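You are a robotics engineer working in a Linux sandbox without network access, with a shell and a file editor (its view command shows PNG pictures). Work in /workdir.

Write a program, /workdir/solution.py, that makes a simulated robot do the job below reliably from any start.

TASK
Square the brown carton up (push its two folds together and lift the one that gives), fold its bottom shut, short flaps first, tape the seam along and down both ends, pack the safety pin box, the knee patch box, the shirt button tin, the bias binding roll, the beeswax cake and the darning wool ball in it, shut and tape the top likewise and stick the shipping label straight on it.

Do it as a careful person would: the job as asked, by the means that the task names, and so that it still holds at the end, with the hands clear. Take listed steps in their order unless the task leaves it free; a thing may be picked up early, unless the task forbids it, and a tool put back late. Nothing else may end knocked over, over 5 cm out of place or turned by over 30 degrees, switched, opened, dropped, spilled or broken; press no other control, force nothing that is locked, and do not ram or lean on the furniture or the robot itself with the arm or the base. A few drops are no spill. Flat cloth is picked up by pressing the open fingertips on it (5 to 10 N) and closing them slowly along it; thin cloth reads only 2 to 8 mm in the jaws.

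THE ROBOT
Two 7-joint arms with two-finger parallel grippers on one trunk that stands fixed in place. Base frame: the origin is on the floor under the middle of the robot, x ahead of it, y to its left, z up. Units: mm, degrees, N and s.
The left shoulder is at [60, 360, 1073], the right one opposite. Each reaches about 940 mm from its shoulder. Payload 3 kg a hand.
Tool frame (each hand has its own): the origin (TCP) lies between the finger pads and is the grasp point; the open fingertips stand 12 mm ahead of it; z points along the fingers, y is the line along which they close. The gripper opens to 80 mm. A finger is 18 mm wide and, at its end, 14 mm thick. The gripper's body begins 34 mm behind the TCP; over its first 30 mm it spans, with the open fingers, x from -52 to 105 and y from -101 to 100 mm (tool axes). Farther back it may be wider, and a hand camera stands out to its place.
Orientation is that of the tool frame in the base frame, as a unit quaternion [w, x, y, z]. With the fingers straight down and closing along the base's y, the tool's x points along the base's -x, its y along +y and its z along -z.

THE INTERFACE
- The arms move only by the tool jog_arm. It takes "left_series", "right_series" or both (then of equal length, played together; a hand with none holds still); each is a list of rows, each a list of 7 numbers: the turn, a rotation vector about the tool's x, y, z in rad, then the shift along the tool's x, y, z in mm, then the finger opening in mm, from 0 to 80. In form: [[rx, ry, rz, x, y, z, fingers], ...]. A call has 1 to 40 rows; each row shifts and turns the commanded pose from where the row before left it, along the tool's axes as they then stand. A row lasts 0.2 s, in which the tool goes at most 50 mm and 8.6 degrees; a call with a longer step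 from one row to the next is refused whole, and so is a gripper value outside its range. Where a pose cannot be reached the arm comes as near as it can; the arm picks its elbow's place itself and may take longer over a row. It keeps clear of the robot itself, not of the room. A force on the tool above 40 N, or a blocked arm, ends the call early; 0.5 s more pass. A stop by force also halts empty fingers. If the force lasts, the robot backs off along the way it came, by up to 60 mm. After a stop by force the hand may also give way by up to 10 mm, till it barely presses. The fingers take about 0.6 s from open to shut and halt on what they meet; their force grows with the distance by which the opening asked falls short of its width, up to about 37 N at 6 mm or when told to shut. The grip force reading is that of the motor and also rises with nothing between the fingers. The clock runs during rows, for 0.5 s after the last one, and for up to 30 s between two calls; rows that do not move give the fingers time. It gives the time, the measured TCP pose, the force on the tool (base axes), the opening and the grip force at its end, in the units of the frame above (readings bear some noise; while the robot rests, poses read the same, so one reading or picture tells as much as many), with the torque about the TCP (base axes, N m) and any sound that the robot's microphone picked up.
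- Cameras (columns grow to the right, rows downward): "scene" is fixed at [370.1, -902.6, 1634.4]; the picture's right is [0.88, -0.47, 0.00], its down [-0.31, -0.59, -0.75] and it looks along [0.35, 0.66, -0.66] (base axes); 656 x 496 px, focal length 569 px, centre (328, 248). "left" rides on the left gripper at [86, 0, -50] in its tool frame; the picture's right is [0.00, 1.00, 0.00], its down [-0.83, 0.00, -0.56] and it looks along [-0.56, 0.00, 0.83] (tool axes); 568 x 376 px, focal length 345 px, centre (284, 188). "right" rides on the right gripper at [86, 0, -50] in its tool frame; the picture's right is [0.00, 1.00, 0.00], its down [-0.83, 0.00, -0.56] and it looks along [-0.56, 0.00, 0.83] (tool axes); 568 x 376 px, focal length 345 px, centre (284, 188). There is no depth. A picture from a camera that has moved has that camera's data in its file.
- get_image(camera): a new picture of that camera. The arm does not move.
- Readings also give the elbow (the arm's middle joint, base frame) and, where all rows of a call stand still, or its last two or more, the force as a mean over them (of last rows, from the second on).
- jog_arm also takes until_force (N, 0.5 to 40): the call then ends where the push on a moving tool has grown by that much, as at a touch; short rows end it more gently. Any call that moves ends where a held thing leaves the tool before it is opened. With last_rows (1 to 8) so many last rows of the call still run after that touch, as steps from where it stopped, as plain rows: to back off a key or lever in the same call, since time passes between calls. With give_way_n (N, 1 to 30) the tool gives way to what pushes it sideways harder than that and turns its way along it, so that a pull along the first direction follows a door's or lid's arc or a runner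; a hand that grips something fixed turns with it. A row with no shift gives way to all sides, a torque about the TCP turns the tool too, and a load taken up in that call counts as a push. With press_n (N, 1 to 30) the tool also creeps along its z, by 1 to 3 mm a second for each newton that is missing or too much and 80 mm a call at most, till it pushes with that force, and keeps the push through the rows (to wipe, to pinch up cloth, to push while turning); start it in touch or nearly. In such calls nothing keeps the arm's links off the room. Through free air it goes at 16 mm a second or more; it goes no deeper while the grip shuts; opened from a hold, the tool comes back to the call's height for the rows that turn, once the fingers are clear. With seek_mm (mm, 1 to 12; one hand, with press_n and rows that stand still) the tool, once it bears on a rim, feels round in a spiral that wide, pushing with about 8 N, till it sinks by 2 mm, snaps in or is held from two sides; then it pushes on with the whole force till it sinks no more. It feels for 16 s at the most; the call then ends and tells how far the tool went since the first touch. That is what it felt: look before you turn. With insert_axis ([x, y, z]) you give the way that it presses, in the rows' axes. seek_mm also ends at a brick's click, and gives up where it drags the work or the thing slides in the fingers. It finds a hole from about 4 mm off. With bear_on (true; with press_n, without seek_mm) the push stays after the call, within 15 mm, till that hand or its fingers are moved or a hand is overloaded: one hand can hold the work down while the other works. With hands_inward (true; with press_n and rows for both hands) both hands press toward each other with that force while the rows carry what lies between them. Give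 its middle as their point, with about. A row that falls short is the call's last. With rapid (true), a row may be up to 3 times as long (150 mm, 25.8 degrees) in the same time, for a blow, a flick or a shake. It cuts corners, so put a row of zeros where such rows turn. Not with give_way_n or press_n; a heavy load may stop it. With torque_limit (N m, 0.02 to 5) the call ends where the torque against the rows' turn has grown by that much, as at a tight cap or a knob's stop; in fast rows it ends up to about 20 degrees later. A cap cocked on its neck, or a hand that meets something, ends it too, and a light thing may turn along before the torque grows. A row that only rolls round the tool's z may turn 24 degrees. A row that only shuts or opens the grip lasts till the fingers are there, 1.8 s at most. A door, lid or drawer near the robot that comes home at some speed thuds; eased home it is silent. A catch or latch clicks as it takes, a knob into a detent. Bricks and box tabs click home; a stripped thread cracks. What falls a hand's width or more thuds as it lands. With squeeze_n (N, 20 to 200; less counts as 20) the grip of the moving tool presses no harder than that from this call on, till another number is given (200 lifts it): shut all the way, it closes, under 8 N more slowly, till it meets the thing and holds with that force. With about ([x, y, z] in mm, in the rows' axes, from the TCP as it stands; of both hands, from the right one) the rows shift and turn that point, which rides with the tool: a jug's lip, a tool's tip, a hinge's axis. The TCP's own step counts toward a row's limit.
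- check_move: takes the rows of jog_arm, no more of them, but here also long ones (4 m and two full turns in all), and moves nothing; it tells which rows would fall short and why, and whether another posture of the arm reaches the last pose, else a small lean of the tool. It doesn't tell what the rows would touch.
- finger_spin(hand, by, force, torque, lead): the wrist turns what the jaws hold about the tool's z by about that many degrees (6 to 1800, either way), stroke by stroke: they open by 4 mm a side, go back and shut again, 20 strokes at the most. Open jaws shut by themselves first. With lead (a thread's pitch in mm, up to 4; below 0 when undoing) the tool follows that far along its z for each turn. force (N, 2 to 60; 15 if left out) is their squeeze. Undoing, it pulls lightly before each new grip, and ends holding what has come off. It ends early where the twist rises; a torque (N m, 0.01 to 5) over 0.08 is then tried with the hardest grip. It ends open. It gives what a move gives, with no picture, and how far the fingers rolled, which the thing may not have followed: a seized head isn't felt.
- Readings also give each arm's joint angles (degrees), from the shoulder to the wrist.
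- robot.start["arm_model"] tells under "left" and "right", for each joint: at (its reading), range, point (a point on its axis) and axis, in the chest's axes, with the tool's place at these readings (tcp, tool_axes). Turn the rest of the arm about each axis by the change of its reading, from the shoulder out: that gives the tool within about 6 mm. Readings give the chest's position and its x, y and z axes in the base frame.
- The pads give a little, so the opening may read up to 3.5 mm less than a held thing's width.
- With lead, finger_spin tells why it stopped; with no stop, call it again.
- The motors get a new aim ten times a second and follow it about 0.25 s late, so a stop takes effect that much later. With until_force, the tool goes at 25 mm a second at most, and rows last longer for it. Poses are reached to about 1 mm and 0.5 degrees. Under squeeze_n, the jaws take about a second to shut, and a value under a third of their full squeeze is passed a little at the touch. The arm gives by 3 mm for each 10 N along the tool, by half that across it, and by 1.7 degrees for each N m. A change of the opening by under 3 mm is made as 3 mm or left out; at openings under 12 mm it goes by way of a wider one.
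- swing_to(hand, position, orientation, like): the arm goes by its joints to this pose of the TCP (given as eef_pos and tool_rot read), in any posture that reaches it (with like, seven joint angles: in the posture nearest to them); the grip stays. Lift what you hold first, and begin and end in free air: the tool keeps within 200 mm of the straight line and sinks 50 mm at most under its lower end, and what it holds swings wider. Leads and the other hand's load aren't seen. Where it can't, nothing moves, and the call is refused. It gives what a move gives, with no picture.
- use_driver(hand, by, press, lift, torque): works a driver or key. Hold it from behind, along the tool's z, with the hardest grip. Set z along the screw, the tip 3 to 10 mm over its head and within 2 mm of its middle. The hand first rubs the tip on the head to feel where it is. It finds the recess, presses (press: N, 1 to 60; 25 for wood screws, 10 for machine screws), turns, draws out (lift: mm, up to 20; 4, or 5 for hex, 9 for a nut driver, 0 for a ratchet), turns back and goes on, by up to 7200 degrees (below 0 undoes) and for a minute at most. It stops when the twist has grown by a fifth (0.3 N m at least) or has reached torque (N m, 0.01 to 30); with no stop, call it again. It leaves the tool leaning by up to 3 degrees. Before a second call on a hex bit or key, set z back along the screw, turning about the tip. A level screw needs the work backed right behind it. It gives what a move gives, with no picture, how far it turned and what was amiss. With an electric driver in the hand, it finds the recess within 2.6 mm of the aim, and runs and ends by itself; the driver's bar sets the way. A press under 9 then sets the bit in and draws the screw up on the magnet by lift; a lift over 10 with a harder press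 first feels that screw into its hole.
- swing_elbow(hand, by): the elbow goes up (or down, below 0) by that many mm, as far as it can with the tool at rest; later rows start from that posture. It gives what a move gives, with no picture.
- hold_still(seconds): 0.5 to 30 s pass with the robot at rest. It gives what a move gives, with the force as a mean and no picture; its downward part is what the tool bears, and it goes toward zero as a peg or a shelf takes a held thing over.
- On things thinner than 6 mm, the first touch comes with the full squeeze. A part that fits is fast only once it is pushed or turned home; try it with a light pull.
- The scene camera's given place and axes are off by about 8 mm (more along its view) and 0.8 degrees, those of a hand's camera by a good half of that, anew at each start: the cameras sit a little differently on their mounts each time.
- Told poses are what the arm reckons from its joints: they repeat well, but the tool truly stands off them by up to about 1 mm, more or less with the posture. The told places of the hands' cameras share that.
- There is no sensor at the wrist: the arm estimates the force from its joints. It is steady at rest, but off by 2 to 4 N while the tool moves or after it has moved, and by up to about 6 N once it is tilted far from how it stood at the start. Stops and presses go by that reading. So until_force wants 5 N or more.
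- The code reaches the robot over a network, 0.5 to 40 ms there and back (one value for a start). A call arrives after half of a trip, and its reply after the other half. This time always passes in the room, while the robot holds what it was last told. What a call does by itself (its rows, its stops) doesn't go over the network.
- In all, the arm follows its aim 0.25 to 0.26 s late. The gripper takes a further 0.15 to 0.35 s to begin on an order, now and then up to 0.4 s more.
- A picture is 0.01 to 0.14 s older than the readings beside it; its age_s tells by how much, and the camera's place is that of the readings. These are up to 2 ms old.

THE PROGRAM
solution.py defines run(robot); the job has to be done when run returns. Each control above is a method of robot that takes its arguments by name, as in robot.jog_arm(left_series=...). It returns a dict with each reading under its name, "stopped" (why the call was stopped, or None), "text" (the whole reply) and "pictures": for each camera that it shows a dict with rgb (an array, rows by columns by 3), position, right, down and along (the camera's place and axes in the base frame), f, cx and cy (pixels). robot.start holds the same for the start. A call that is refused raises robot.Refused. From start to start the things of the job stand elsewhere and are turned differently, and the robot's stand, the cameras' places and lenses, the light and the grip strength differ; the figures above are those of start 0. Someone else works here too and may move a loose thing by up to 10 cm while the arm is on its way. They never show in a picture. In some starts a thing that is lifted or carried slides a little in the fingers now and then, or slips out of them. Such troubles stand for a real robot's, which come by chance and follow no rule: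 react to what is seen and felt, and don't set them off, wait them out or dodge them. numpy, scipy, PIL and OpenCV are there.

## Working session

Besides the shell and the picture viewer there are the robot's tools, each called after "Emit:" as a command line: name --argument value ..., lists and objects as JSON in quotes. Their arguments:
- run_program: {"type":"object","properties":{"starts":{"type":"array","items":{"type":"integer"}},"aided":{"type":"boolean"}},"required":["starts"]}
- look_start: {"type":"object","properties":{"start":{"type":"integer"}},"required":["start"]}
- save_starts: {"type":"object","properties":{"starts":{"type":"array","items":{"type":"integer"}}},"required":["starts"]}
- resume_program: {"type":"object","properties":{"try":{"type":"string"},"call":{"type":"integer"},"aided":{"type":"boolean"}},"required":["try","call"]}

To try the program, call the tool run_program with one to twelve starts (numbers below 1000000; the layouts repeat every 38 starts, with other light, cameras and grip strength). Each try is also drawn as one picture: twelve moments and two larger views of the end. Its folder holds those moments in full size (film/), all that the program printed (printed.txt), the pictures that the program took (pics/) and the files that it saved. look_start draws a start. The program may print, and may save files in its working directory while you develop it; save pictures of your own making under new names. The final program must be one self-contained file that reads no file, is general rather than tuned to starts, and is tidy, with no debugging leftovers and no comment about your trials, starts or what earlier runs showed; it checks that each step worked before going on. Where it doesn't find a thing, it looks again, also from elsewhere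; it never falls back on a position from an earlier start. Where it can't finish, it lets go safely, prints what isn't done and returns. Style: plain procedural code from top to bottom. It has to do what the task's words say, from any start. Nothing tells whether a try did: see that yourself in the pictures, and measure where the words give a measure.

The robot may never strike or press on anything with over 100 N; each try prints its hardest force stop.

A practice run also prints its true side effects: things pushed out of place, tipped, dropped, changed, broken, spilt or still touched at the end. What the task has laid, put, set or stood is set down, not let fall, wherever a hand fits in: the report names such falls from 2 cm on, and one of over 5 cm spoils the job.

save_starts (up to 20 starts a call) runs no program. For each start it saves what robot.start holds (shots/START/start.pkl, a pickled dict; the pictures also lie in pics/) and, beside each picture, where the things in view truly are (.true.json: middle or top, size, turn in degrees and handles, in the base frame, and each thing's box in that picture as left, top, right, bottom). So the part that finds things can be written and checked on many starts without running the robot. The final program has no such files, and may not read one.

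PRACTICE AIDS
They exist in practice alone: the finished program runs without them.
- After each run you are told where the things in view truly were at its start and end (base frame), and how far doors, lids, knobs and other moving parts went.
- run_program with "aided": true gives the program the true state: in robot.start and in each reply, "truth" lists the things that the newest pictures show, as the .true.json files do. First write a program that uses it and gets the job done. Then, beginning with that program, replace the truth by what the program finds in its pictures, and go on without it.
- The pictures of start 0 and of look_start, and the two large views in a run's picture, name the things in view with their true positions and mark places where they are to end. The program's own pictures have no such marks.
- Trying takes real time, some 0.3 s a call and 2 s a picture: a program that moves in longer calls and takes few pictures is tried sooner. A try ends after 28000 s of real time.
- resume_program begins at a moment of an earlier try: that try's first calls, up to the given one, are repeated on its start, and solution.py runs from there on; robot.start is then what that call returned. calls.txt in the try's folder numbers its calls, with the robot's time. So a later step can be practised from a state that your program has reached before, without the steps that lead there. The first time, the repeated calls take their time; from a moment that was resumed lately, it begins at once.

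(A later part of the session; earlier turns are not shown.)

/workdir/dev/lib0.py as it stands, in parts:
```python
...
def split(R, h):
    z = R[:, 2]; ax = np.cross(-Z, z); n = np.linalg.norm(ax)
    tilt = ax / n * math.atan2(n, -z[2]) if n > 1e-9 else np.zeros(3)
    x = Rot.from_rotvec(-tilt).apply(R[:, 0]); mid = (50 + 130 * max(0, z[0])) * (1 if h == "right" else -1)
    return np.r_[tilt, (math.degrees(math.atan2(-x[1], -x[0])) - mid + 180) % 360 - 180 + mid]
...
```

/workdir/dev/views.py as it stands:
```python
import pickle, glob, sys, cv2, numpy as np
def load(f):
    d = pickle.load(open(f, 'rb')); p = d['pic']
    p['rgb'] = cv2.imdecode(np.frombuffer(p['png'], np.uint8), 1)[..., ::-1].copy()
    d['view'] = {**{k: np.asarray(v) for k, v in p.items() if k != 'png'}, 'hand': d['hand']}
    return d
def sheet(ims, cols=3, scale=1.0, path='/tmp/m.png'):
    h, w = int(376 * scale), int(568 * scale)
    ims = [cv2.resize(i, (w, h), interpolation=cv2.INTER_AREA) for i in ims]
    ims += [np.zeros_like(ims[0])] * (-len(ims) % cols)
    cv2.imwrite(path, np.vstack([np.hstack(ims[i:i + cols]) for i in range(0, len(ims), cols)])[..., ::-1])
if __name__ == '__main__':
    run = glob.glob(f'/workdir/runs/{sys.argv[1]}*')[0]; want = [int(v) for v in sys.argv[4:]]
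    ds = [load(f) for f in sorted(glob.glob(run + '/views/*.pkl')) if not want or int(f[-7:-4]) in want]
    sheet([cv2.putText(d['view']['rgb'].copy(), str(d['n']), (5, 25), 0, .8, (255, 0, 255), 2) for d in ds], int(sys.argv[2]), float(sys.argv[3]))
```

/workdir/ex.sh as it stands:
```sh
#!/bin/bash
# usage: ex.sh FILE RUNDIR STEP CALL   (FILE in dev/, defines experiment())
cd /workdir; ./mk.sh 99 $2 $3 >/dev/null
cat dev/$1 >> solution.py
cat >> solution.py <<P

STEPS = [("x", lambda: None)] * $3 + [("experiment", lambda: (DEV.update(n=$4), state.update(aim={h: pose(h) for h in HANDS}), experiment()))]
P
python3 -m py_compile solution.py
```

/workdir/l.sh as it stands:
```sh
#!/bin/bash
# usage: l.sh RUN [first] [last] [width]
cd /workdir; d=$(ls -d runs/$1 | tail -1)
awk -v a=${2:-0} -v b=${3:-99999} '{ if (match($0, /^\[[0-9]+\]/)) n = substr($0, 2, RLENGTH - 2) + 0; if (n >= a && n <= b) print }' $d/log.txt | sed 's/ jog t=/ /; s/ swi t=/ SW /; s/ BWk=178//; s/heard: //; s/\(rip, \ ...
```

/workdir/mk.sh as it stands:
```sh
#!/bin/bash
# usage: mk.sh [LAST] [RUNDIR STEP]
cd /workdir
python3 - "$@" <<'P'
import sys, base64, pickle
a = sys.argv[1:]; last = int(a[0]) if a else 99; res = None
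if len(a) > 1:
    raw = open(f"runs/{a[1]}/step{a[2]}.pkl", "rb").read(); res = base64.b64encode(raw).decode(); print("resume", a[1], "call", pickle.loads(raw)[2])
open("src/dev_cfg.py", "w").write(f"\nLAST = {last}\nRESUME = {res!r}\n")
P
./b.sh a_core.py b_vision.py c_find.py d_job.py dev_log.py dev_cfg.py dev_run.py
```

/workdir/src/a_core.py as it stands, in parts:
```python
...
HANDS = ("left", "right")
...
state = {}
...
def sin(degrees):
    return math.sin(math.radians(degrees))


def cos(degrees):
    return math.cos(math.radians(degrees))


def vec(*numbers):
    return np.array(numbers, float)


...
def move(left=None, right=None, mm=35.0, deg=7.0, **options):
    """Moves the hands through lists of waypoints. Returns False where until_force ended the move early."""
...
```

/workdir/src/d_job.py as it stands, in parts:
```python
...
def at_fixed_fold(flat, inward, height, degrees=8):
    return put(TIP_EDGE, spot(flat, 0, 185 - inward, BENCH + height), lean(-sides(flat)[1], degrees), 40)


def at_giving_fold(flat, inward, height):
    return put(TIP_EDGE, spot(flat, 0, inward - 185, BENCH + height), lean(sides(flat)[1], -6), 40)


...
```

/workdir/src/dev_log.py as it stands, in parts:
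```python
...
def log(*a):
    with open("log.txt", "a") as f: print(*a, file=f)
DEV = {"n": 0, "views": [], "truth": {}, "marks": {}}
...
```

View /tmp/m.png

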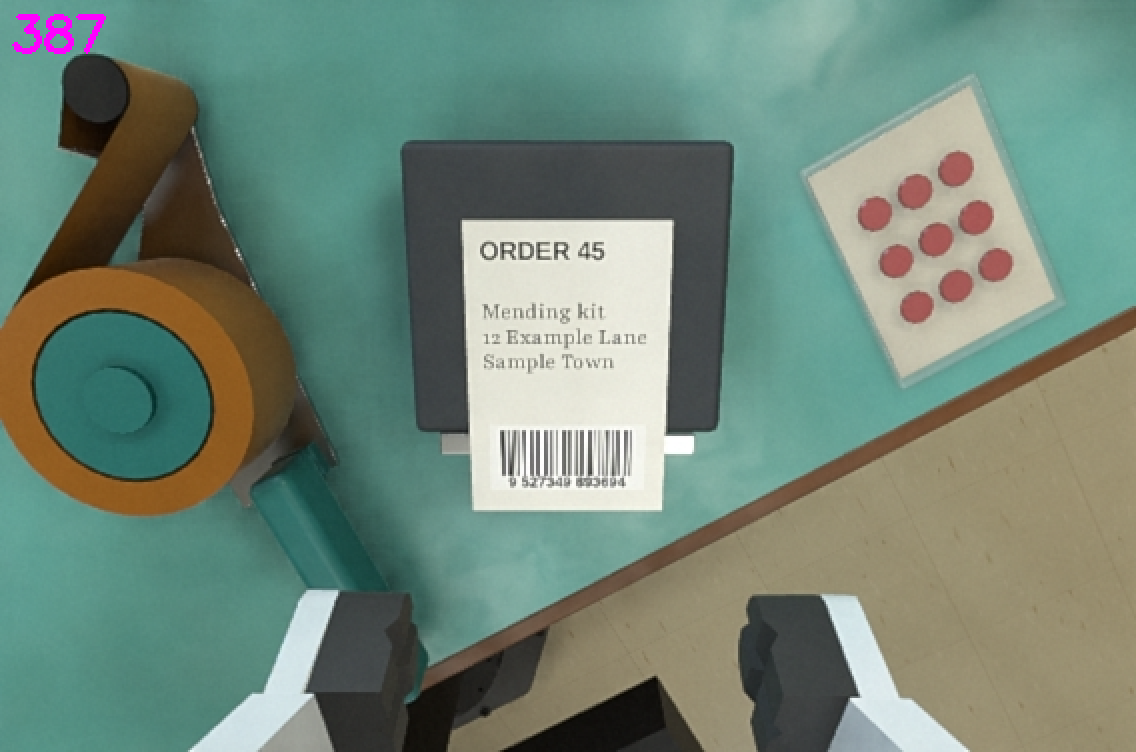

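```bash
cd /workdir; python3 dev/views.py 083_start22 3 0.9 398 399 400 401 402; ls runs/083_start22/film; grep -i "label" runs/083_start22/printed.txt | head
```

```text
00_0s.png
01_37s.png
02_67s.png
03_113s.png
04_146s.png
05_216s.png
06_274s.png
07_397s.png
08_491s.png
09_676s.png
10_793s.png
11_838s.png
TROUBLE in labelling the label is not on the carton
```

View /tmp/m.png

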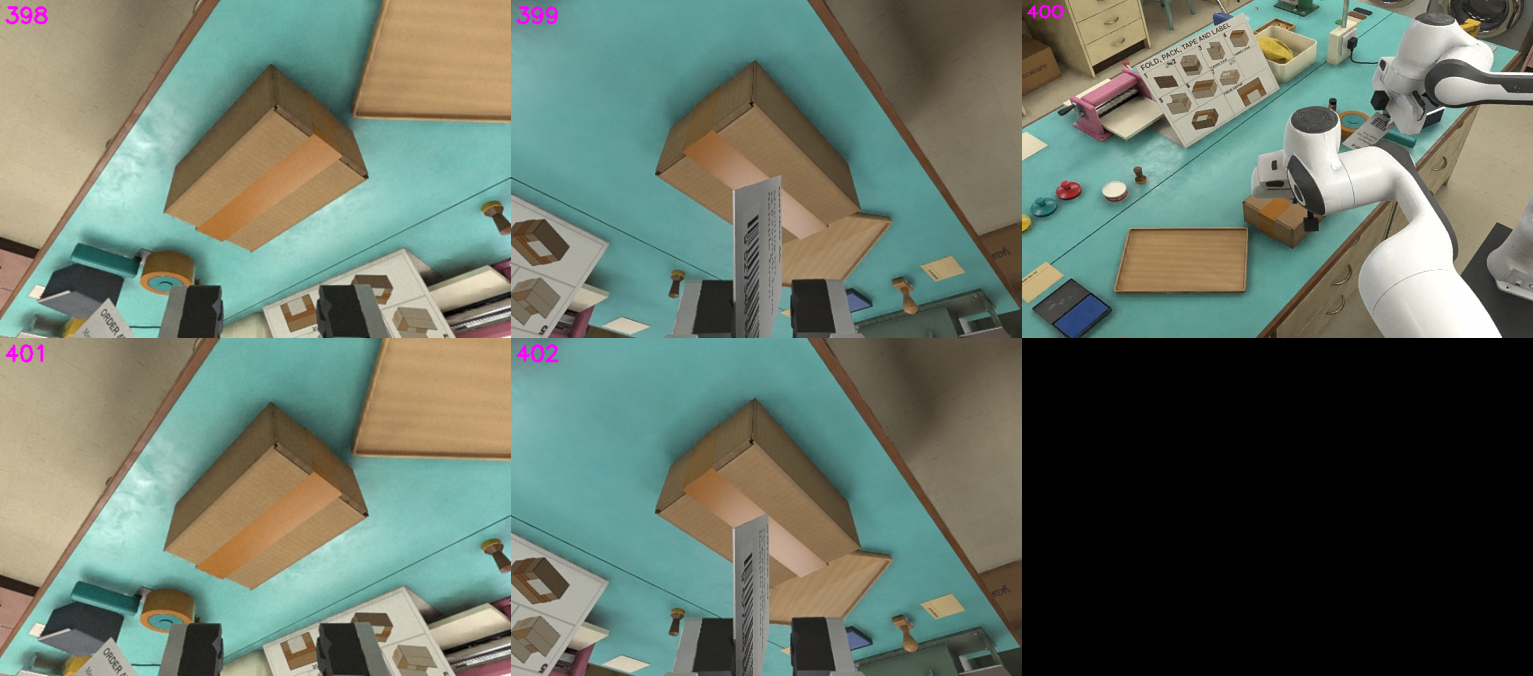

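```bash
cd /workdir; python3 - <<'P'
import cv2, numpy as np
ims=[cv2.imread(f'runs/083_start24/film/{n}.png') for n in ('08_60s','09_72s','10_76s')]
print(ims[0].shape)
cv2.imwrite('/tmp/f.png', np.hstack(ims[1:]))
P
python3 dev/views.py 083_start24 3 0.9 31 32 39 40 41; grep -n "38" runs/083_start24/calls.txt | head -3 | cut -c1-600; grep "^\[38\]" runs/083_start24/log.txt
```

```text
(400, 640, 3)
38:38 75.6 s jog_arm
[38] push_folds:786 jog t=76 |l 664,72,893.3 F=-1.6,-0.6,-2.1 g=40.0 |r 761,-280,1014.6 F=-1.2,-0.8,0.4 g=40.0 <stopped in row 15 (left hand): the force on the tool passed its limit at 43 N (the readings are from after the stop)> C[696, -45, 883]/-75/1 
```

View /tmp/f.png

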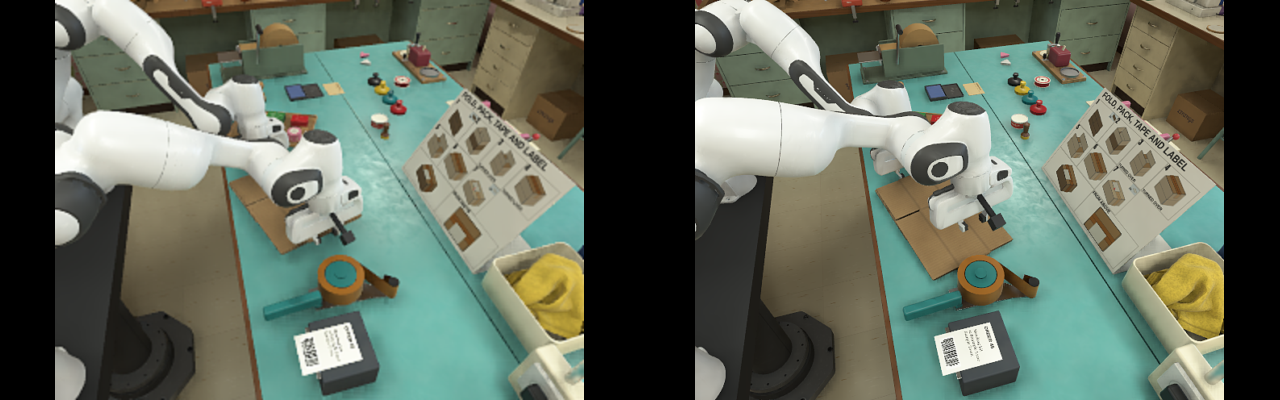

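View /tmp/m.png

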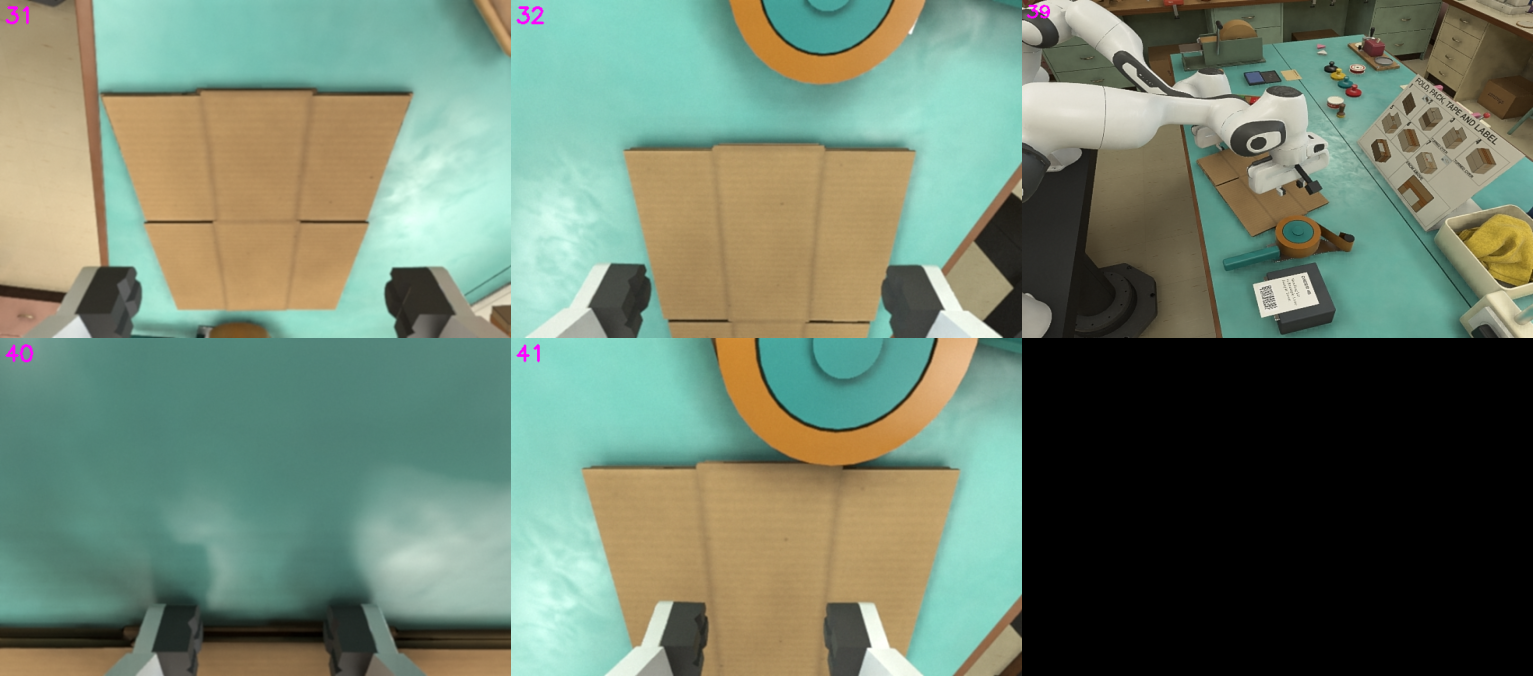

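```bash
cd /workdir; cat ex.sh | tail -5; cat > dev/e_open.py <<'P'

def experiment():
    flat = vec(701.6, -72.8, 16.1)
    state["opening"] = {h: 40.0 for h in HANDS}
    def opened(angle, squeeze=0):
        slide = np.interp(angle, (30, 75), (0, 120))
        return (at_fixed_fold(flat, slide, np.interp(angle, (30, 45), (2.8, 9)), np.interp(angle, (45, 80), (8, 28))),
                at_giving_fold(flat, 148 - 150 * cos(angle) - slide + squeeze, 150 * sin(angle) - 7))
    state["aim"] = dict(zip(HANDS, [w[:2] for w in opened(20, 1)]))
    for angle in range(25, 75, 3):
        log("angle", angle, np.round(opened(angle)[0][0], 1), np.round(opened(angle)[1][0], 1))
        move(*zip(opened(angle)), mm=10)
        if angle in (46, 55): state["robot"].get_image(camera="scene")
P
sed -i 's/STEPS = \[("x", lambda: None)\] \* $3 + \[("experiment", lambda: /STEPS = [("x", lambda again: None)] * $3 + [("experiment", lambda again: /' ex.sh; ./ex.sh e_open.py 083_start24 1 37
```

```text
cat >> solution.py <<P

STEPS = [("x", lambda: None)] * $3 + [("experiment", lambda: (DEV.update(n=$4), state.update(aim={h: pose(h) for h in HANDS}), experiment()))]
P
python3 -m py_compile solution.py
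```

Emit:
resume_program --try "083_start24" --call 37 --aided true

```text
start 24: the program ran to its end; ended at 81 s after 15 calls; force stops 1, the hardest at 43 N; side effects: none; picture: runs/084_start24/film.png
truly, at the start (base frame, mm): brown carton middle [680.0, 0.0, 882.0], turned -74.0 degrees; safety pin box middle [827.0, 334.0, 896.0], turned 158.0 degrees; brown carton inside top [642.0, -11.0, 958.0], turned -74.0 degrees; knee patch box middle [744.0, 374.0, 898.0], turned 150.0 degrees; shirt button tin middle [661.0, 414.0, 897.0], turned 158.0 degrees; bias binding roll middle [787.0, 251.0, 899.0], turned 150.0 degrees; beeswax cake middle [704.0, 291.0, 896.0], turned 158.0 degrees; darning wool ball middle [621.0, 331.0, 901.0], turned 150.0 degrees; shipping label middle [670.0, -535.0, 955.0], turned -91.0 degrees; brown carton back bottom flap middle [641.0, -168.0, 891.0], turned to 0.0 degrees (shut 90.0, open 0.0); brown carton right bottom flap middle [654.0, -200.0, 884.0], turned to -0.0 degrees (shut 90.0, open 0.0); order tray middle [724.0, 332.0, 887.0], turned 154.0 degrees; brown carton front bottom flap middle [599.0, -23.0, 882.0], turned to 0.0 degrees (shut 90.0, open 0.0); brown carton back wall middle [721.0, -145.0, 891.0], turned to 178.0 degrees (shut 90.0, open 0.0); brown carton left bottom flap middle [593.0, 11.0, 888.0], turned to 0.0 degrees (shut 90.0, open 0.0); brown carton right wall middle [731.0, -179.0, 884.0], turned to 2.0 degrees (shut 90.0, open 0.0)
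truly, at the end (base frame, mm): brown carton middle [695.0, -47.0, 882.0], turned -75.0 degrees; safety pin box middle [827.0, 334.0, 896.0], turned 158.0 degrees; brown carton inside top [657.0, -57.0, 958.0], turned -75.0 degrees; shipping label middle [670.0, -535.0, 955.0], turned -91.0 degrees; brown carton left wall middle [686.0, -13.0, 888.0], turned to 2.0 degrees (shut 90.0, open 0.0); brown carton left top flap middle [763.0, 8.0, 888.0], turned to 0.2 degrees (shut 90.0, open 0.0); brown carton left bottom flap middle [609.0, -34.0, 888.0], turned to 0.2 degrees (shut 90.0, open 0.0); brown carton right wall middle [745.0, -225.0, 884.0], turned to 2.0 degrees (shut 90.0, open 0.0); teal tape gun middle [717.0, -382.0, 909.0], turned 3.0 degrees; brown carton front top flap middle [776.0, -25.0, 882.0], turned to 0.1 degrees (shut 90.0, open 0.0); brown carton front bottom flap middle [614.0, -69.0, 882.0], turned to 0.1 degrees (shut 90.0, open 0.0); brown carton back wall middle [735.0, -191.0, 891.0], turned to 178.0 degrees (shut 90.0, open 0.0); brown carton right top flap middle [822.0, -204.0, 884.0], turned to -0.0 degrees (shut 90.0, open 0.0); brown carton right bottom flap middle [667.0, -247.0, 884.0], turned to -0.0 degrees (shut 90.0, open 0.0); brown carton back top flap middle [816.0, -169.0, 891.0], turned to 0.4 degrees (shut 90.0, open 0.0); brown carton back bottom flap middle [654.0, -214.0, 891.0], turned to 0.4 degrees (shut 90.0, open 0.0)
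truly, parts that move: brown carton back bottom flap turns from 90 (shut) to 0 (open) degrees: 0 at the start, 0 to 0.4 on the way, 0.4 at the end; brown carton right bottom flap turns from 90 (shut) to 0 (open) degrees: -0 at the start, -0 to -0 on the way, -0 at the end; brown carton front bottom flap turns from 90 (shut) to 0 (open) degrees: 0 at the start, 0 to 0.1 on the way, 0.1 at the end; brown carton back wall turns from 90 (shut) to 0 (open) degrees: 178 at the start, 177.6 to 178 on the way, 178 at the end; brown carton left bottom flap turns from 90 (shut) to 0 (open) degrees: 0 at the start, 0 to 0.2 on the way, 0.2 at the end; brown carton right wall turns from 90 (shut) to 0 (open) degrees: 2 at the start, 2 to 2.4 on the way, 2 at the end; brown carton left wall turns from 90 (shut) to 0 (open) degrees: 2 at the start, 2 to 2.4 on the way, 2 at the end; brown carton back top flap turns from 90 (shut) to 0 (open) degrees: 0 at the start, 0 to 0.4 on the way, 0.4 at the end
TROUBLE in experiment a move was stopped: stopped in row 1 (left hand): the force on the tool passed its limit at 43 N (the readings are from after the stop); the commanded pose is now the measured one
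```

```bash
cd /workdir; ./l.sh 084_start24 0 99 230; ./l.sh 083_start0 28 48 200
```

```text
==== 1 experiment call 28 cpu 0 [701.1 -72.   15.9]
angle 25 [647.4 115.1 893.4] [ 751.7 -246.4  949.3]
[38] experiment:1512 73 |l 647,118,893.8 F=-3.3,6.3,-1.0 g=40.0 |r 753,-251,950.1 F=1.9,-7.5,0.5 g=40.0 C[679, 3, 898]/-74/8 
angle 28 [647.4 115.1 893.4] [ 750.7 -243.   956.3]
[39] experiment:1512 74 |l 647,118,894.0 F=-3.9,7.7,-0.7 g=40.0 |r 752,-249,957.4 F=2.9,-10.1,0.1 g=40.0 C[679, 3, 900]/-74/10 
angle 31 [648.1 112.5 893.8] [ 750.4 -241.8  963.1]
[40] experiment:1512 74 |l 647,118,894.0 F=-5.1,11.6,-0.8 g=40.0 |r 752,-248,964.1 F=2.6,-10.3,0.1 g=40.0 C[679, 4, 902]/-74/11 
angle 34 [650.3 104.9 895.1] [ 751.4 -245.5  969.8]
[41] experiment:1512 75 |l 649,112,894.0 F=-5.4,14.1,-3.6 g=40.0 |r 753,-253,971.8 F=2.7,-11.6,1.5 g=40.0 C[681, -2, 904]/-74/12 
angle 37 [652.5  97.2 896.3] [ 752.4 -248.8  976.1]
[42] experiment:1512 76 |l 651,106,894.3 F=-6.6,16.4,-4.0 g=40.0 |r 755,-258,978.2 F=3.8,-14.7,3.0 g=40.0 C[683, -8, 906]/-74/13 
angle 40 [654.8  89.5 897.6] [ 753.3 -251.8  982.3]
[43] experiment:1512 77 |l 653,99,894.0 F=-8.4,20.8,-5.1 g=40.0 |r 756,-263,985.5 F=4.6,-19.2,4.5 g=40.0 C[685, -14, 908]/-74/14 
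angle 43 [657.   81.8 898.8] [ 754.  -254.5  988.2]
[44] experiment:1512 77 |l 655,93,894.1 F=-8.7,23.1,-5.5 g=40.0 |r 758,-267,992.2 F=5.2,-20.7,5.2 g=40.0 C[686, -20, 910]/-74/15 
angle 46 [659.2  74.2 899.5] [ 754.7 -256.8  993.8]
[45] experiment:1512 78 |l 658,87,893.9 F=-9.6,27.0,-6.8 g=40.0 |r 758,-272,998.6 F=6.5,-25.3,6.6 g=40.0 C[688, -26, 912]/-75/16 
[46] experiment:1513 photo scene
angle 49 [661.3  66.8 899.2] [ 755.3 -259.   999.1]
[47] experiment:1512 79 |l 660,81,893.7 F=-12.5,29.6,-6.4 g=40.0 |r 759,-276,1005.1 F=8.1,-28.0,8.0 g=40.0 C[690, -31, 914]/-75/17 
angle 52 [663.4  59.4 898.9] [ 755.9 -260.8 1004.1]
[48] experiment:1512 80 |l 662,75,893.3 F=-12.3,34.0,-6.4 g=40.0 |r 760,-280,1011.5 F=9.9,-31.1,9.2 g=40.0 C[692, -37, 916]/-75/18 
angle 55 [665.6  52.  898.5] [ 756.3 -262.5 1008.7]
[49] experiment:1512 80 |l 664,70,893.0 F=-1.2,0.4,-1.9 g=40.0 |r 761,-281,1016.2 F=0.0,0.2,0.2 g=40.0 <stopped in row 1 (left hand): the force on the tool passed its limit at 43 N (the readings are from after the stop)> C[695, -4
TROUBLE a move was stopped: stopped in row 1 (left hand): the force on the tool passed its limit at 43 N (the readings are from after the stop); the commanded pose is now the measured one ['do:1382', '<lambda>:1515', 'experiment:1
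[28] park:300 SW 53 |r 420,-430,1230.3 F=1.3,-0.5,1.5 g=79.9 q=-10,-34,-0,128,-0,86,-11 C[670, -89, 882]/-70/0 
   fit flat [ 700. -160.   18.] -> [ 699.3 -162.    19.7] shear 1.2 share 0.65 [ 3.  1.  2. -4.]
   fit flat [ 699.3 -162.    19.7] -> [ 696.1 -160.6   19.5] shear 1.7 share 0.97 [ 1.  2.  1. -0.]
   find tape gun [ 708.9 -440.2   -1. ] true ([708.0, -441.0, 909.0], 0.0)
   find label [ 648.8 -593.1    6.6] true ([648.0, -592.0, 955.0], -83.0)
   find tray [ 7.448e+02  1.858e+02 -6.000e-01] true ([743.0, 187.0, 887.0], 0.0)
   find safety pin box [652.2 140.7   3.4] true ([651.0, 142.0, 896.0], 4.0)
   find knee patch box [744.2 139.7  -4.6] true ([743.0, 141.0, 898.0], -4.0)
   find shirt button tin [836.2 138.5   0. ] true ([835.0, 140.0, 897.0], 4.0)
   find bias binding roll [652.8 232.8  -0. ] true ([652.0, 234.0, 899.0], -4.0)
   find beeswax cake [745.3 231.6   2.8] true ([744.0, 233.0, 896.0], 4.0)
   find darning wool ball [836.6 231.   -0. ] true ([836.0, 232.0, 901.0], -4.0)
==== 1 squaring the carton up call 28 cpu 8 [ 696.1 -160.6   19.5]
[29] slide_flat:746 SW 60 |r 696,-160,1068.9 F=0.9,0.6,1.1 g=79.9 q=16,21,1,90,-0,69,13 C[670, -89, 882]/-70/0 
[30] slide_flat:747 62 |r 696,-161,930.0 F=1.3,-1.4,0.0 g=79.9
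[31] slide_flat:748 63 |r 696,-161,905.3 F=0.6,-0.4,1.0 g=79.9
[32] slide_flat:750 64 |r 696,-161,904.9 F=-5.8,-2.4,17.9 g=79.9
[33] slide_flat:751 66 |r 659,-150,904.8 F=4.4,-3.0,16.6 g=79.9 C[639, -79, 882]/-74/0 
[34] slide_flat:752 68 |r 656,-150,1069.1 F=0.9,0.5,-1.1 g=79.9 C[638, -79, 882]/-74/0 
[35] look_down:534 SW 73 |r 704,-150,1270.6 F=3.7,-1.0,-1.1 g=79.9 q=9,4,11,97,-16,49,-152
[36] look_down:535 photo right 
[37] look_down:534 SW 75 |r 545,-150,1270.2 F=4.0,-2.4,-0.6 g=79.9 q=27,-22,-0,124,-20,49,-144
[38] look_down:535 photo right
   find flat carton [ 659.1 -152.7   16.2] true None
   fit flat [ 659.1 -152.7   16.2] -> [ 659.1 -151.4   16. ] shear 1.8 share 1.00 [1. 1. 0. 0.]
[39] square_up:795 SW 78 |r 716,-351,1063.2 F=2.4,-1.9,0.8 g=79.9 q=2,18,0,95,-7,65,-101
[40] square_up:796 SW 80 |l 601,50,1060.5 F=-1.4,-1.5,0.7 g=79.9 q=26,11,2,108,6,56,-48
[41] square_up:797 photo left C[638, -79, 882]/-74/0 
[42] square_up:797 photo right
   fit flat [ 659.1 -151.4   16. ] -> [ 659.9 -153.2   15.9] shear 2.3 share 0.96 [1. 3. 1. 0.]
[43] push_folds:781 82 |l 603,46,930.5 F=0.3,-1.0,0.5 g=40.0 |r 715,-350,933.3 F=0.7,-2.8,1.8 g=40.0 C[638, -79, 882]/-74/0 
[44] push_folds:782 84 |l 603,45,893.8 F=0.1,-1.9,0.7 g=40.0 |r 716,-348,894.0 F=-1.3,-1.8,1.5 g=40.0
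[45] push_folds:783 86 |l 607,35,893.7 F=-3.5,3.7,1.4 g=40.0 |r 712,-339,903.1 F=2.2,-8.5,-1.1 g=40.0 C[638, -81, 884]/-74/1 
[46] push_folds:784 87 |l 609,34,893.7 F=-8.5,17.0,2.4 g=40.3 |r 712,-339,904.5 F=4.9,-19.9,-0.2 g=40.0 C[638, -81, 882]/-74/0 BWk=174 LW=6 RW=6 
[47] push_folds:785 90 |l 606,37,893.6 F=-1.1,3.8,-0.1 g=40.0 |r 711,-333,936.8 F=0.0,-6.2,-0.2 g=40.0 C[636, -79, 890]/-74/4 LW=8 RW=8 
[48] push_folds:786 98 |l 628,-40,897.8 F=-0.5,-0.7,-0.6 g=40.0 |r 714,-345,1016.5 F=-0.5,-2.3,0.6 g=40.0 C[659, -159, 882]/-74/0 BWk=118 LW=62 RW=62 
```

```bash
cd /workdir; cat > dev/e_open.py <<'P'

def experiment():
    flat = vec(701.6, -72.8, 16.1)
    state["opening"] = {h: 40.0 for h in HANDS}
    state["aim"] = dict(zip(HANDS, [w[:2] for w in (at_fixed_fold(flat, 2.5, 2.8), at_giving_fold(flat, 2.5, 10.5))]))
    def ang(): 
        T = DEV["truth"]; return [(n.split()[2], t["now"]) for n, t in T.items() if "wall" in n and "now" in t]
    for d in (9.5, 11.5, 13.5, 15.5, 17.5):
        move([at_fixed_fold(flat, d, 2.8)] * 2, [at_giving_fold(flat, d, 10.5)] * 2, mm=2)
        state["robot"].get_image(camera="scene")
        log("  d", d, ang())
    for h in (13, 16, 20, 26):
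        move([at_fixed_fold(flat, 15, 2.8)] * 2, [at_giving_fold(flat, 15, h)] * 2, mm=2)
        state["robot"].get_image(camera="scene")
        log("  h", h, ang())
P
./ex.sh e_open.py 083_start24 1 35; for r in runs/08[03]_start*; do echo $r $(grep -m4 "push_folds" $r/log.txt | tail -2 | sed 's/.*|l [^ ]* //; s/g=[0-9.]*//g; s/|r [^ ]*//' | tr '\n' '|'); done
```

```text
runs/080_start0 F=-2.3,5.7,2.1 F=3.9,-6.3,-1.1 C[637, -78, 884]/-74/1 BWk=178 |F=-7.5,18.7,4.6 F=6.0,-21.2,0.5 C[637, -79, 882]/-74/0 BWk=174 LW=6 RW=6 |
runs/080_start1 F=-1.6,6.7,0.2 F=2.2,-7.4,-1.8 C[606, -67, 885]/-73/1 |F=-7.0,19.2,3.9 F=5.9,-20.0,0.3 C[606, -67, 882]/-73/0 LW=6 RW=6 |
runs/080_start16 F=-0.4,6.1,1.7 F=1.2,-8.0,-2.1 C[650, -39, 885]/-83/2 BWk=178 |F=-3.9,18.6,5.1 F=2.6,-21.6,-0.8 C[650, -39, 882]/-83/0 BWk=174 LW=6 RW=6 |
runs/080_start2
runs/080_start3 F=-1.2,3.6,0.4 F=1.1,-6.2,-1.1 C[714, 77, 884]/-80/1 BWk=178 |F=-4.3,14.6,1.0 F=3.2,-17.7,-0.1 C[714, 77, 882]/-80/0 BWk=174 LW=6 RW=6 |
runs/080_start34
runs/080_start5 F=1.2,4.5,-1.5 F=0.3,-9.3,-0.6 C[625, -127, 884]/-106/1 BWk=178 |F=5.2,16.3,-0.1 F=-3.0,-21.8,0.9 C[626, -126, 882]/-106/0 BWk=174 LW=6 RW=6 |
runs/080_start9 F=-1.0,7.3,0.4 F=0.7,-6.7,-0.2 C[655, -60, 885]/-82/2 BWk=178 |F=-2.8,20.0,3.2 F=2.9,-19.9,1.5 C[656, -60, 882]/-82/0 BWk=174 LW=6 RW=6 |
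runs/083_start0 F=-3.5,3.7,1.4 F=2.2,-8.5,-1.1 C[638, -81, 884]/-74/1 |F=-8.5,17.0,2.4 F=4.9,-19.9,-0.2 C[638, -81, 882]/-74/0 BWk=174 LW=6 RW=6 |
runs/083_start11 F=-0.7,5.1,-3.3 F=2.8,-6.1,0.4 C[657, 98, 884]/-90/1 BWk=178 |F=-1.2,17.6,-3.0 F=2.1,-18.9,2.3 C[657, 99, 882]/-90/0 BWk=175 LW=5 RW=5 |
runs/083_start16 F=-2.0,5.4,3.2 F=1.0,-7.6,-1.2 C[650, -39, 885]/-84/2 BWk=178 |F=-4.7,18.2,4.9 F=2.2,-20.7,-0.1 C[651, -39, 882]/-84/0 BWk=174 LW=6 RW=6 |
runs/083_start17 F=-1.0,5.4,0.2 F=-1.1,-4.6,0.1 C[670, 4, 884]/-83/1 |F=-3.5,17.4,0.3 F=-0.1,-16.8,1.6 C[671, 5, 882]/-83/0 BWk=174 LW=6 RW=6 |
runs/083_start2 F=0.3,5.5,-2.4 F=-0.5,-6.0,1.3 C[682, 3, 884]/-107/1 BWk=178 |F=6.0,16.8,-0.6 F=-4.6,-17.1,2.5 C[683, 5, 882]/-107/0 BWk=175 LW=5 RW=5 |
runs/083_start22 F=0.5,7.6,0.5 F=-2.8,-7.0,0.5 C[699, -99, 885]/-95/1 BWk=178 |F=0.3,19.4,0.0 F=-2.6,-19.0,2.0 C[699, -99, 882]/-95/0 BWk=174 LW=6 RW=6 |
runs/083_start24 F=-2.0,5.2,-1.4 F=1.6,-5.4,-1.2 C[680, -1, 885]/-74/2 BWk=178 |F=-7.0,16.5,1.3 F=5.6,-16.9,-0.3 C[681, -1, 885]/-74/2 BWk=178 |
runs/083_start3 F=-1.2,3.0,0.2 F=1.6,-6.8,-0.6 C[713, 77, 884]/-80/1 BWk=178 |F=-4.0,14.2,1.2 F=3.1,-17.0,0.3 C[714, 77, 882]/-80/0 BWk=175 LW=5 RW=5 |
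runs/083_start31 F=2.1,5.5,-0.5 F=-2.9,-7.6,2.4 C[636, -122, 884]/-112/1 BWk=178 |F=7.4,18.6,-0.8 F=-8.4,-21.2,4.6 C[638, -121, 882]/-112/0 BWk=175 LW=5 RW=5 |
runs/083_start33 F=-3.4,5.0,0.8 F=3.5,-4.7,0.0 C[622, 41, 885]/-60/2 BWk=178 |F=-11.8,19.0,4.7 F=10.6,-17.3,1.2 C[623, 39, 882]/-61/0 BWk=174 LW=6 RW=6 |
runs/083_start5 F=2.7,4.2,-0.7 F=-1.4,-7.6,-0.6 C[625, -128, 885]/-106/1 BWk=178 |F=6.4,16.5,0.5 F=-6.2,-22.2,1.6 C[627, -126, 882]/-107/0 BWk=175 LW=5 RW=5 |
runs/083_start9 F=-2.5,6.7,0.6 F=2.4,-7.3,-1.0 C[635, -63, 885]/-66/2 BWk=178 |F=-11.3,21.2,1.7 F=8.9,-19.5,0.1 C[635, -64, 882]/-67/0 BWk=173 LW=7 RW=7 |
```

Emit:
resume_program --try "083_start24" --call 35 --aided true

```text
start 24: the program ran to its end; ended at 79 s after 18 calls; force stops 0; side effects: kit box right is still touched; kit box back is still touched; kit box left is still touched; picture: runs/085_start24/film.png
truly, at the start (base frame, mm): brown carton middle [680.0, 0.0, 882.0], turned -74.0 degrees; safety pin box middle [827.0, 334.0, 896.0], turned 158.0 degrees; brown carton inside top [642.0, -11.0, 958.0], turned -74.0 degrees; knee patch box middle [744.0, 374.0, 898.0], turned 150.0 degrees; shirt button tin middle [661.0, 414.0, 897.0], turned 158.0 degrees; bias binding roll middle [787.0, 251.0, 899.0], turned 150.0 degrees; beeswax cake middle [704.0, 291.0, 896.0], turned 158.0 degrees; darning wool ball middle [621.0, 331.0, 901.0], turned 150.0 degrees; shipping label middle [670.0, -535.0, 955.0], turned -91.0 degrees; brown carton back bottom flap middle [641.0, -168.0, 891.0], turned to 0.0 degrees (shut 90.0, open 0.0); brown carton right bottom flap middle [654.0, -200.0, 884.0], turned to -0.0 degrees (shut 90.0, open 0.0); order tray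 middle [724.0, 332.0, 887.0], turned 154.0 degrees; brown carton front bottom flap middle [599.0, -23.0, 882.0], turned to 0.0 degrees (shut 90.0, open 0.0); brown carton back wall middle [721.0, -145.0, 891.0], turned to 178.0 degrees (shut 90.0, open 0.0); brown carton left bottom flap middle [593.0, 11.0, 888.0], turned to 0.0 degrees (shut 90.0, open 0.0); brown carton right wall middle [731.0, -179.0, 884.0], turned to 2.0 degrees (shut 90.0, open 0.0)
truly, at the end (base frame, mm): brown carton middle [682.0, -3.0, 882.0], turned -75.0 degrees; safety pin box middle [827.0, 334.0, 896.0], turned 158.0 degrees; knee patch box middle [744.0, 374.0, 898.0], turned 150.0 degrees; shirt button tin middle [661.0, 414.0, 897.0], turned 158.0 degrees; bias binding roll middle [787.0, 251.0, 899.0], turned 150.0 degrees; beeswax cake middle [704.0, 291.0, 896.0], turned 158.0 degrees; darning wool ball middle [621.0, 331.0, 901.0], turned 150.0 degrees; shipping label middle [670.0, -535.0, 955.0], turned -91.0 degrees; brown carton left wall middle [672.0, 33.0, 902.0], turned to 12.8 degrees (shut 90.0, open 0.0); brown carton right wall middle [731.0, -180.0, 898.0], turned to 12.8 degrees (shut 90.0, open 0.0); brown carton left top flap middle [749.0, 54.0, 902.0], turned to -0.0 degrees (shut 90.0, open 0.0); brown carton right top flap middle [808.0, -159.0, 898.0], turned to -0.0 degrees (shut 90.0, open 0.0); brown carton left bottom flap middle [595.0, 12.0, 902.0], turned to -0.0 degrees (shut 90.0, open 0.0); brown carton right bottom flap middle [654.0, -201.0, 898.0], turned to -0.0 degrees (shut 90.0, open 0.0); brown carton back wall middle [721.0, -144.0, 919.0], turned to 167.2 degrees (shut 90.0, open 0.0); teal tape gun middle [717.0, -382.0, 909.0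], turned 3.0 degrees
truly, parts that move: brown carton back bottom flap turns from 90 (shut) to 0 (open) degrees: 0 at the start, 0 to 0 on the way, 0 at the end; brown carton right bottom flap turns from 90 (shut) to 0 (open) degrees: -0 at the start, -0 to -0 on the way, -0 at the end; brown carton front bottom flap turns from 90 (shut) to 0 (open) degrees: 0 at the start, 0 to 0 on the way, 0 at the end; brown carton back wall turns from 90 (shut) to 0 (open) degrees: 178 at the start, 167.2 to 178 on the way, 167.2 at the end; brown carton left bottom flap turns from 90 (shut) to 0 (open) degrees: 0 at the start, 0 to 0 on the way, -0 at the end; brown carton right wall turns from 90 (shut) to 0 (open) degrees: 2 at the start, 2 to 12.8 on the way, 12.8 at the end; brown carton left wall turns from 90 (shut) to 0 (open) degrees: 2 at the start, 2 to 12.8 on the way, 12.8 at the end; brown carton back top flap turns from 90 (shut) to 0 (open) degrees: 0 at the start, 0 to 0 on the way, 0 at the end
ALL DONE
```

```bash
cd /workdir; ./l.sh 085_start24 0 99 230 | grep -v photo
```

```text
==== 1 experiment call 28 cpu 0 [701.1 -72.   15.9]
[36] experiment:1509 70 |l 649,114,894.1 F=-7.6,18.9,2.0 g=40.0 |r 755,-259,904.7 F=5.9,-17.1,-0.2 g=40.0 C[681, -1, 885]/-74/2 
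  d 9.5 [('back', 177.9), ('right', 2.1), ('left', 2.1)]
[38] experiment:1509 71 |l 650,114,894.2 F=-8.8,21.2,2.1 g=40.0 |r 755,-259,904.7 F=7.1,-20.6,0.3 g=40.0 C[681, -2, 885]/-75/2 
  d 11.5 [('back', 177.9), ('right', 2.1), ('left', 2.1)]
[40] experiment:1509 72 |l 650,114,894.2 F=-9.4,25.1,2.4 g=40.0 |r 754,-259,905.1 F=7.7,-23.5,1.1 g=40.0 C[682, -2, 882]/-75/0 BWk=174 LW=6 
  d 13.5 [('back', 173.7), ('right', 2.1), ('left', 6.3)]
[42] experiment:1509 73 |l 651,113,894.1 F=-10.6,27.8,3.1 g=40.0 |r 755,-260,905.6 F=8.5,-27.2,2.0 g=40.0
  d 15.5 [('back', 173.6), ('right', 2.1), ('left', 6.4)]
[44] experiment:1509 74 |l 651,113,894.1 F=-12.0,32.2,4.0 g=40.0 |r 754,-260,905.8 F=9.8,-30.6,2.0 g=40.0 C[682, -3, 882]/-75/0 BWk=174 LW=6 
  d 17.5 [('back', 173.6), ('right', 2.1), ('left', 6.5)]
[46] experiment:1513 75 |l 651,113,894.1 F=-7.8,27.2,2.6 g=40.0 |r 754,-260,908.1 F=8.8,-26.7,1.4 g=40.0 C[682, -3, 882]/-75/0 BWk=173 LW=7 
  h 13 [('back', 172.7), ('right', 2.1), ('left', 7.4)]
[48] experiment:1513 76 |l 651,113,894.1 F=-7.9,27.0,2.5 g=40.0 |r 754,-259,911.0 F=8.2,-26.8,1.6 g=40.0 C[682, -3, 882]/-75/0 BWk=171 LW=9 
  h 16 [('back', 171.4), ('right', 2.1), ('left', 8.6)]
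[50] experiment:1513 78 |l 651,113,894.1 F=-7.8,26.7,2.7 g=40.0 |r 754,-259,915.1 F=7.2,-24.6,2.5 g=40.0 C[682, -3, 882]/-75/0 BWk=170 LW=10 
  h 20 [('back', 169.9), ('right', 2.1), ('left', 10.1)]
[52] experiment:1513 79 |l 651,113,894.1 F=-8.1,26.1,2.3 g=40.0 |r 754,-258,922.0 F=7.4,-23.7,2.6 g=40.0 C[682, -3, 882]/-75/0 BWk=167 LW=13 
  h 26 [('back', 167.2), ('right', 2.1), ('left', 12.8)]
```

```bash
cd /workdir; ./l.sh 083_start17 56 125 200 | grep -v "photo"
```

```text
   fit lying [679.  -70.6   6.8] -> [682.1 -99.2   6.5] shear 35.4 share 0.98 [ 1.  1.  5. -3.]
==== 2 standing it on end call 56 cpu 12 [682.1 -99.2   6.5]
[57] park:300 SW 120 |l 420,430,1230.3 F=0.1,-0.2,-0.5 g=40.0 q=-10,-34,-1,128,0,86,-11 C[674, -24, 882]/-83/0 BWk=144 RW=36 
[58] stand_on_end:830 SW 124 |r 522,-103,1121.3 F=-2.9,1.0,0.5 g=40.0 q=27,-18,1,143,-39,22,-35 C[674, -24, 882]/-83/0 BWk=144 LW=36 RW=36 
[59] stand_on_end:831 125 |r 528,-102,991.3 F=-2.5,0.9,3.4 g=60.1
[60] stand_on_end:832 127 |r 572,-98,974.8 F=-2.8,2.0,0.4 g=60.1
[61] pinch:814 128 |r 572,-98,975.0 F=-2.9,1.7,1.9 g=3.4 C[658, 2, 918]/-84/19 BBFk=-12 
[62] stand_on_end:834 133 |r 646,-69,1130.7 F=-0.8,-1.6,0.2 g=3.4 C[546, -15, 1023]/-85/93 BWk=145 LW=35 RW=35 
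[63] stand_on_end:835 135 |r 646,-69,1112.9 F=-0.2,-1.2,5.4 g=3.4 C[546, -15, 1005]/-85/93 BWk=145 LW=35 RW=35 
[64] stand_on_end:836 137 |r 646,-68,1113.0 F=-0.6,-0.8,1.8 g=30.4 C[541, -17, 1001]/-85/90 BWk=145 LW=35 RW=35 
[65] stand_on_end:837 138 |r 646,-69,1210.3 F=-1.1,0.6,-1.2 g=30.4
==== 3 folding the bottom call 65 cpu 13 [618.  -10.    4.8]
[66] views_of_carton:660 SW 140 |r 485,-228,1252.9 F=-0.9,0.6,0.7 g=30.4 q=15,-25,0,120,6,77,-36 C[541, -17, 1001]/-85/90 BWk=145 RW=35 
[67] views_of_carton:660 SW 142 |l 485,88,1253.3 F=0.3,0.2,0.0 g=40.0 q=30,-16,1,112,3,75,-20 C[541, -17, 1001]/-85/90 BWk=145 LW=35 RW=35 
   fit sleeve [618.  -10.    4.8] -> [617.6  -9.9   4.6] shear 35.3 share 0.99 [-2.  1.  0.  0.]
[70] park:300 SW 144 |r 420,-430,1229.3 F=-2.4,0.5,0.0 g=30.4 q=-10,-34,-0,128,-0,86,-11 C[541, -17, 1001]/-85/90 LW=35 
[71] take_near_flap:847 SW 146 |l 540,-1,1207.7 F=-0.4,0.7,0.5 g=40.0 q=34,7,4,89,-0,84,-48 C[541, -17, 1001]/-85/90 BWk=145 LW=35 RW=35 
[72] take_near_flap:848 147 |l 540,-1,1147.7 F=0.9,0.8,-0.1 g=44.0 C[541, -17, 1001]/-85/90 BWk=145 LW=35 
[73] take_near_flap:849 148 |l 540,-1,1107.6 F=0.2,1.0,-0.3 g=44.0 C[541, -17, 1001]/-85/90 LW=35 
[74] pinch:814 149 |l 540,-1,1107.5 F=0.4,1.0,-0.3 g=3.4 C[542, -16, 1002]/-85/90 LW=35 
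[75] push_square:862 SW 152 |r 566,-213,1205.2 F=-2.5,-0.9,2.8 g=30.4 q=14,-6,2,106,0,80,-24 C[542, -16, 1002]/-85/90 LW=34 
[76] push_square:863 153 |r 581,-200,1110.3 F=-1.1,-1.4,3.0 g=60.5 C[542, -16, 1002]/-85/90 BWk=146 LW=34 RW=34 
[77] push_square:864 158 |r 627,-135,1105.9 F=-0.5,0.5,-0.3 g=60.5 C[542, -16, 1002]/-85/90 BWk=93 LW=87 RBF=5 RW=87 
[78] fold_shut:924 162 |r 625,-104,1067.0 F=-0.4,3.8,14.7 g=60.5 C[542, -16, 1002]/-84/90 RBF=71 
[79] fold_shut:926 164 |l 539,-1,1107.7 F=-1.3,0.5,-0.6 g=30.4 |r 625,-105,1066.7 F=-1.2,3.0,14.2 g=60.5 C[538, -17, 1002]/-83/90 BWk=93 RBF=72 RW=87 
[80] fold_shut:929 168 |l 652,86,1113.2 F=-0.3,0.7,0.6 g=79.7 |r 625,-105,1066.6 F=-1.5,2.6,12.2 g=60.5 C[538, -16, 1002]/-83/90 BWk=93 LW=87 RBF=72 RW=87 
[81] fold_shut:930 173 |l 661,-6,1064.0 F=-0.2,2.8,7.4 g=79.4 C[540, -19, 1001]/-84/90 LBF=84 RBF=85 
[82] fold_shut:932 175 |l 661,-6,1063.4 F=0.0,2.4,6.5 g=79.7 |r 629,-168,1092.7 F=-1.2,2.7,-0.9 g=60.5 C[540, -19, 1001]/-84/90 LBF=85 RBF=86 
[83] fold_shut:933 178 |r 540,-113,1103.1 F=-1.5,0.8,-0.5 g=50.2 C[539, -19, 1001]/-84/90 LBF=85 RBF=86 
[84] pinch:814 179 |r 540,-113,1103.7 F=-0.2,1.0,2.5 g=3.4 C[538, -19, 1001]/-84/90 FBF=-8 LBF=85 RBF=86 
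[85] fold_shut:935 183 |r 597,-109,1078.1 F=-0.3,-0.4,1.8 g=3.4 C[541, -19, 1003]/-86/90 FBF=59 
[86] fold_shut:936 185 |l 644,42,1148.6 F=0.2,0.2,-1.1 g=79.7
[87] fold_shut:937 189 |l 682,-6,1115.1 F=-0.5,-0.3,0.6 g=79.7 C[541, -19, 1003]/-85/90 FBF=59 
[88] fold_shut:938 196 |l 605,63,1098.2 F=1.8,-0.5,4.1 g=53.0 C[532, -24, 1002]/-80/90 BBFk=48 FBF=60 
[89] fold_shut:939 197 |r 597,-108,1077.2 F=-0.4,-1.1,-0.1 g=14.3 C[532, -25, 1002]/-80/90 BBFk=48 FBF=60 
[90] fold_shut:940 201 |r 591,-313,1213.7 F=0.4,1.1,-0.4 g=80.0
[91] fold_shut:941 203 |l 606,63,1068.6 F=1.3,-0.1,14.8 g=34.1 C[527, -26, 1001]/-79/90 BBFk=81 FBF=85 
==== 4 taping the bottom call 91 cpu 14 [617.6  -9.9   4.6]
[92] views_of_carton:660 SW 206 |l 606,63,1068.1 F=2.3,-0.1,13.6 g=34.1 |r 635,-216,1253.7 F=-1.6,-0.1,0.7 g=80.0 q=7,6,4,85,10,88,-84 C[527, -26, 1001]/-79/90 BBFk=82 FBF=86 
[94] views_of_carton:660 SW 208 |l 606,63,1068.1 F=1.8,-0.2,13.8 g=34.1 |r 485,-168,1253.7 F=-0.2,-0.8,0.3 g=80.0 q=22,-22,0,117,5,76,-28
   fit bottom up [617.6  -9.9   4.6] -> [601.7 -10.6  10.1] shear 90.4 share 0.88 [88. 88. 85. 88.]
[96] take_gun:1039 SW 210 |l 606,63,1068.0 F=1.3,0.2,14.5 g=34.1 |r 675,-380,1113.0 F=-1.3,0.7,0.9 g=80.0 q=-1,10,-1,99,0,71,7
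   find tape gun [ 722.3 -368.    -9.6] true ([723.0, -371.0, 909.0], -9.0)
[98] take_gun:1043 212 |l 606,63,1068.0 F=1.5,-0.4,14.2 g=34.1 |r 675,-378,958.4 F=-2.1,-1.0,0.2 g=40.0
[99] take_gun:1044 214 |l 606,63,1067.9 F=1.4,-0.2,14.4 g=34.1 |r 674,-379,923.4 F=-1.2,1.0,3.5 g=40.0
[100] take_gun:1045 215 |l 606,63,1067.9 F=1.1,-0.1,14.6 g=34.1 |r 674,-379,923.5 F=-0.7,1.4,3.7 g=22.0
[101] take_gun:1048 217 |l 606,63,1067.9 F=0.6,0.1,14.6 g=34.1 |r 674,-378,1143.4 F=-2.0,1.3,-3.3 g=22.0 <tape [723, -370, 1128]/-10/1>
[102] run_tape:1088 223 |l 606,63,1067.9 F=1.4,0.0,14.3 g=34.4 |r 619,-191,1274.8 F=-2.4,2.8,-4.8 g=22.0 TIGHT r j5=-159
[103] run_tape:1089 225 |l 606,63,1067.9 F=1.6,-0.3,14.4 g=34.4 |r 612,-153,1187.5 F=-2.4,1.9,-2.7 g=22.0 TIGHT r j5=-158
[104] press:1081 226 |l 606,63,1067.9 F=0.8,-0.3,15.2 g=34.4 |r 610,-143,1188.2 F=-0.8,1.3,-3.6 g=22.0 TIGHT r j5=-156
[105] press:1081 227 |l 606,63,1067.9 F=1.0,0.2,14.7 g=34.4 |r 610,-139,1188.0 F=-0.5,0.3,-2.5 g=22.0 TIGHT r j5=-155
[106] press:1081 228 |l 606,63,1067.9 F=0.8,0.6,14.7 g=34.4 |r 609,-137,1188.3 F=-0.8,-2.6,-2.8 g=22.0
[107] run_tape:1092 231 |l 606,63,1067.9 F=0.5,1.3,14.7 g=34.4 |r 609,-130,1246.9 F=-1.1,-0.5,-3.2 g=22.0
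TROUBLE the tape did not take on the right wall ['do:1382', 'tape_bottom:1309', 'tape_seam:1139', 'run_tape:1093']
```

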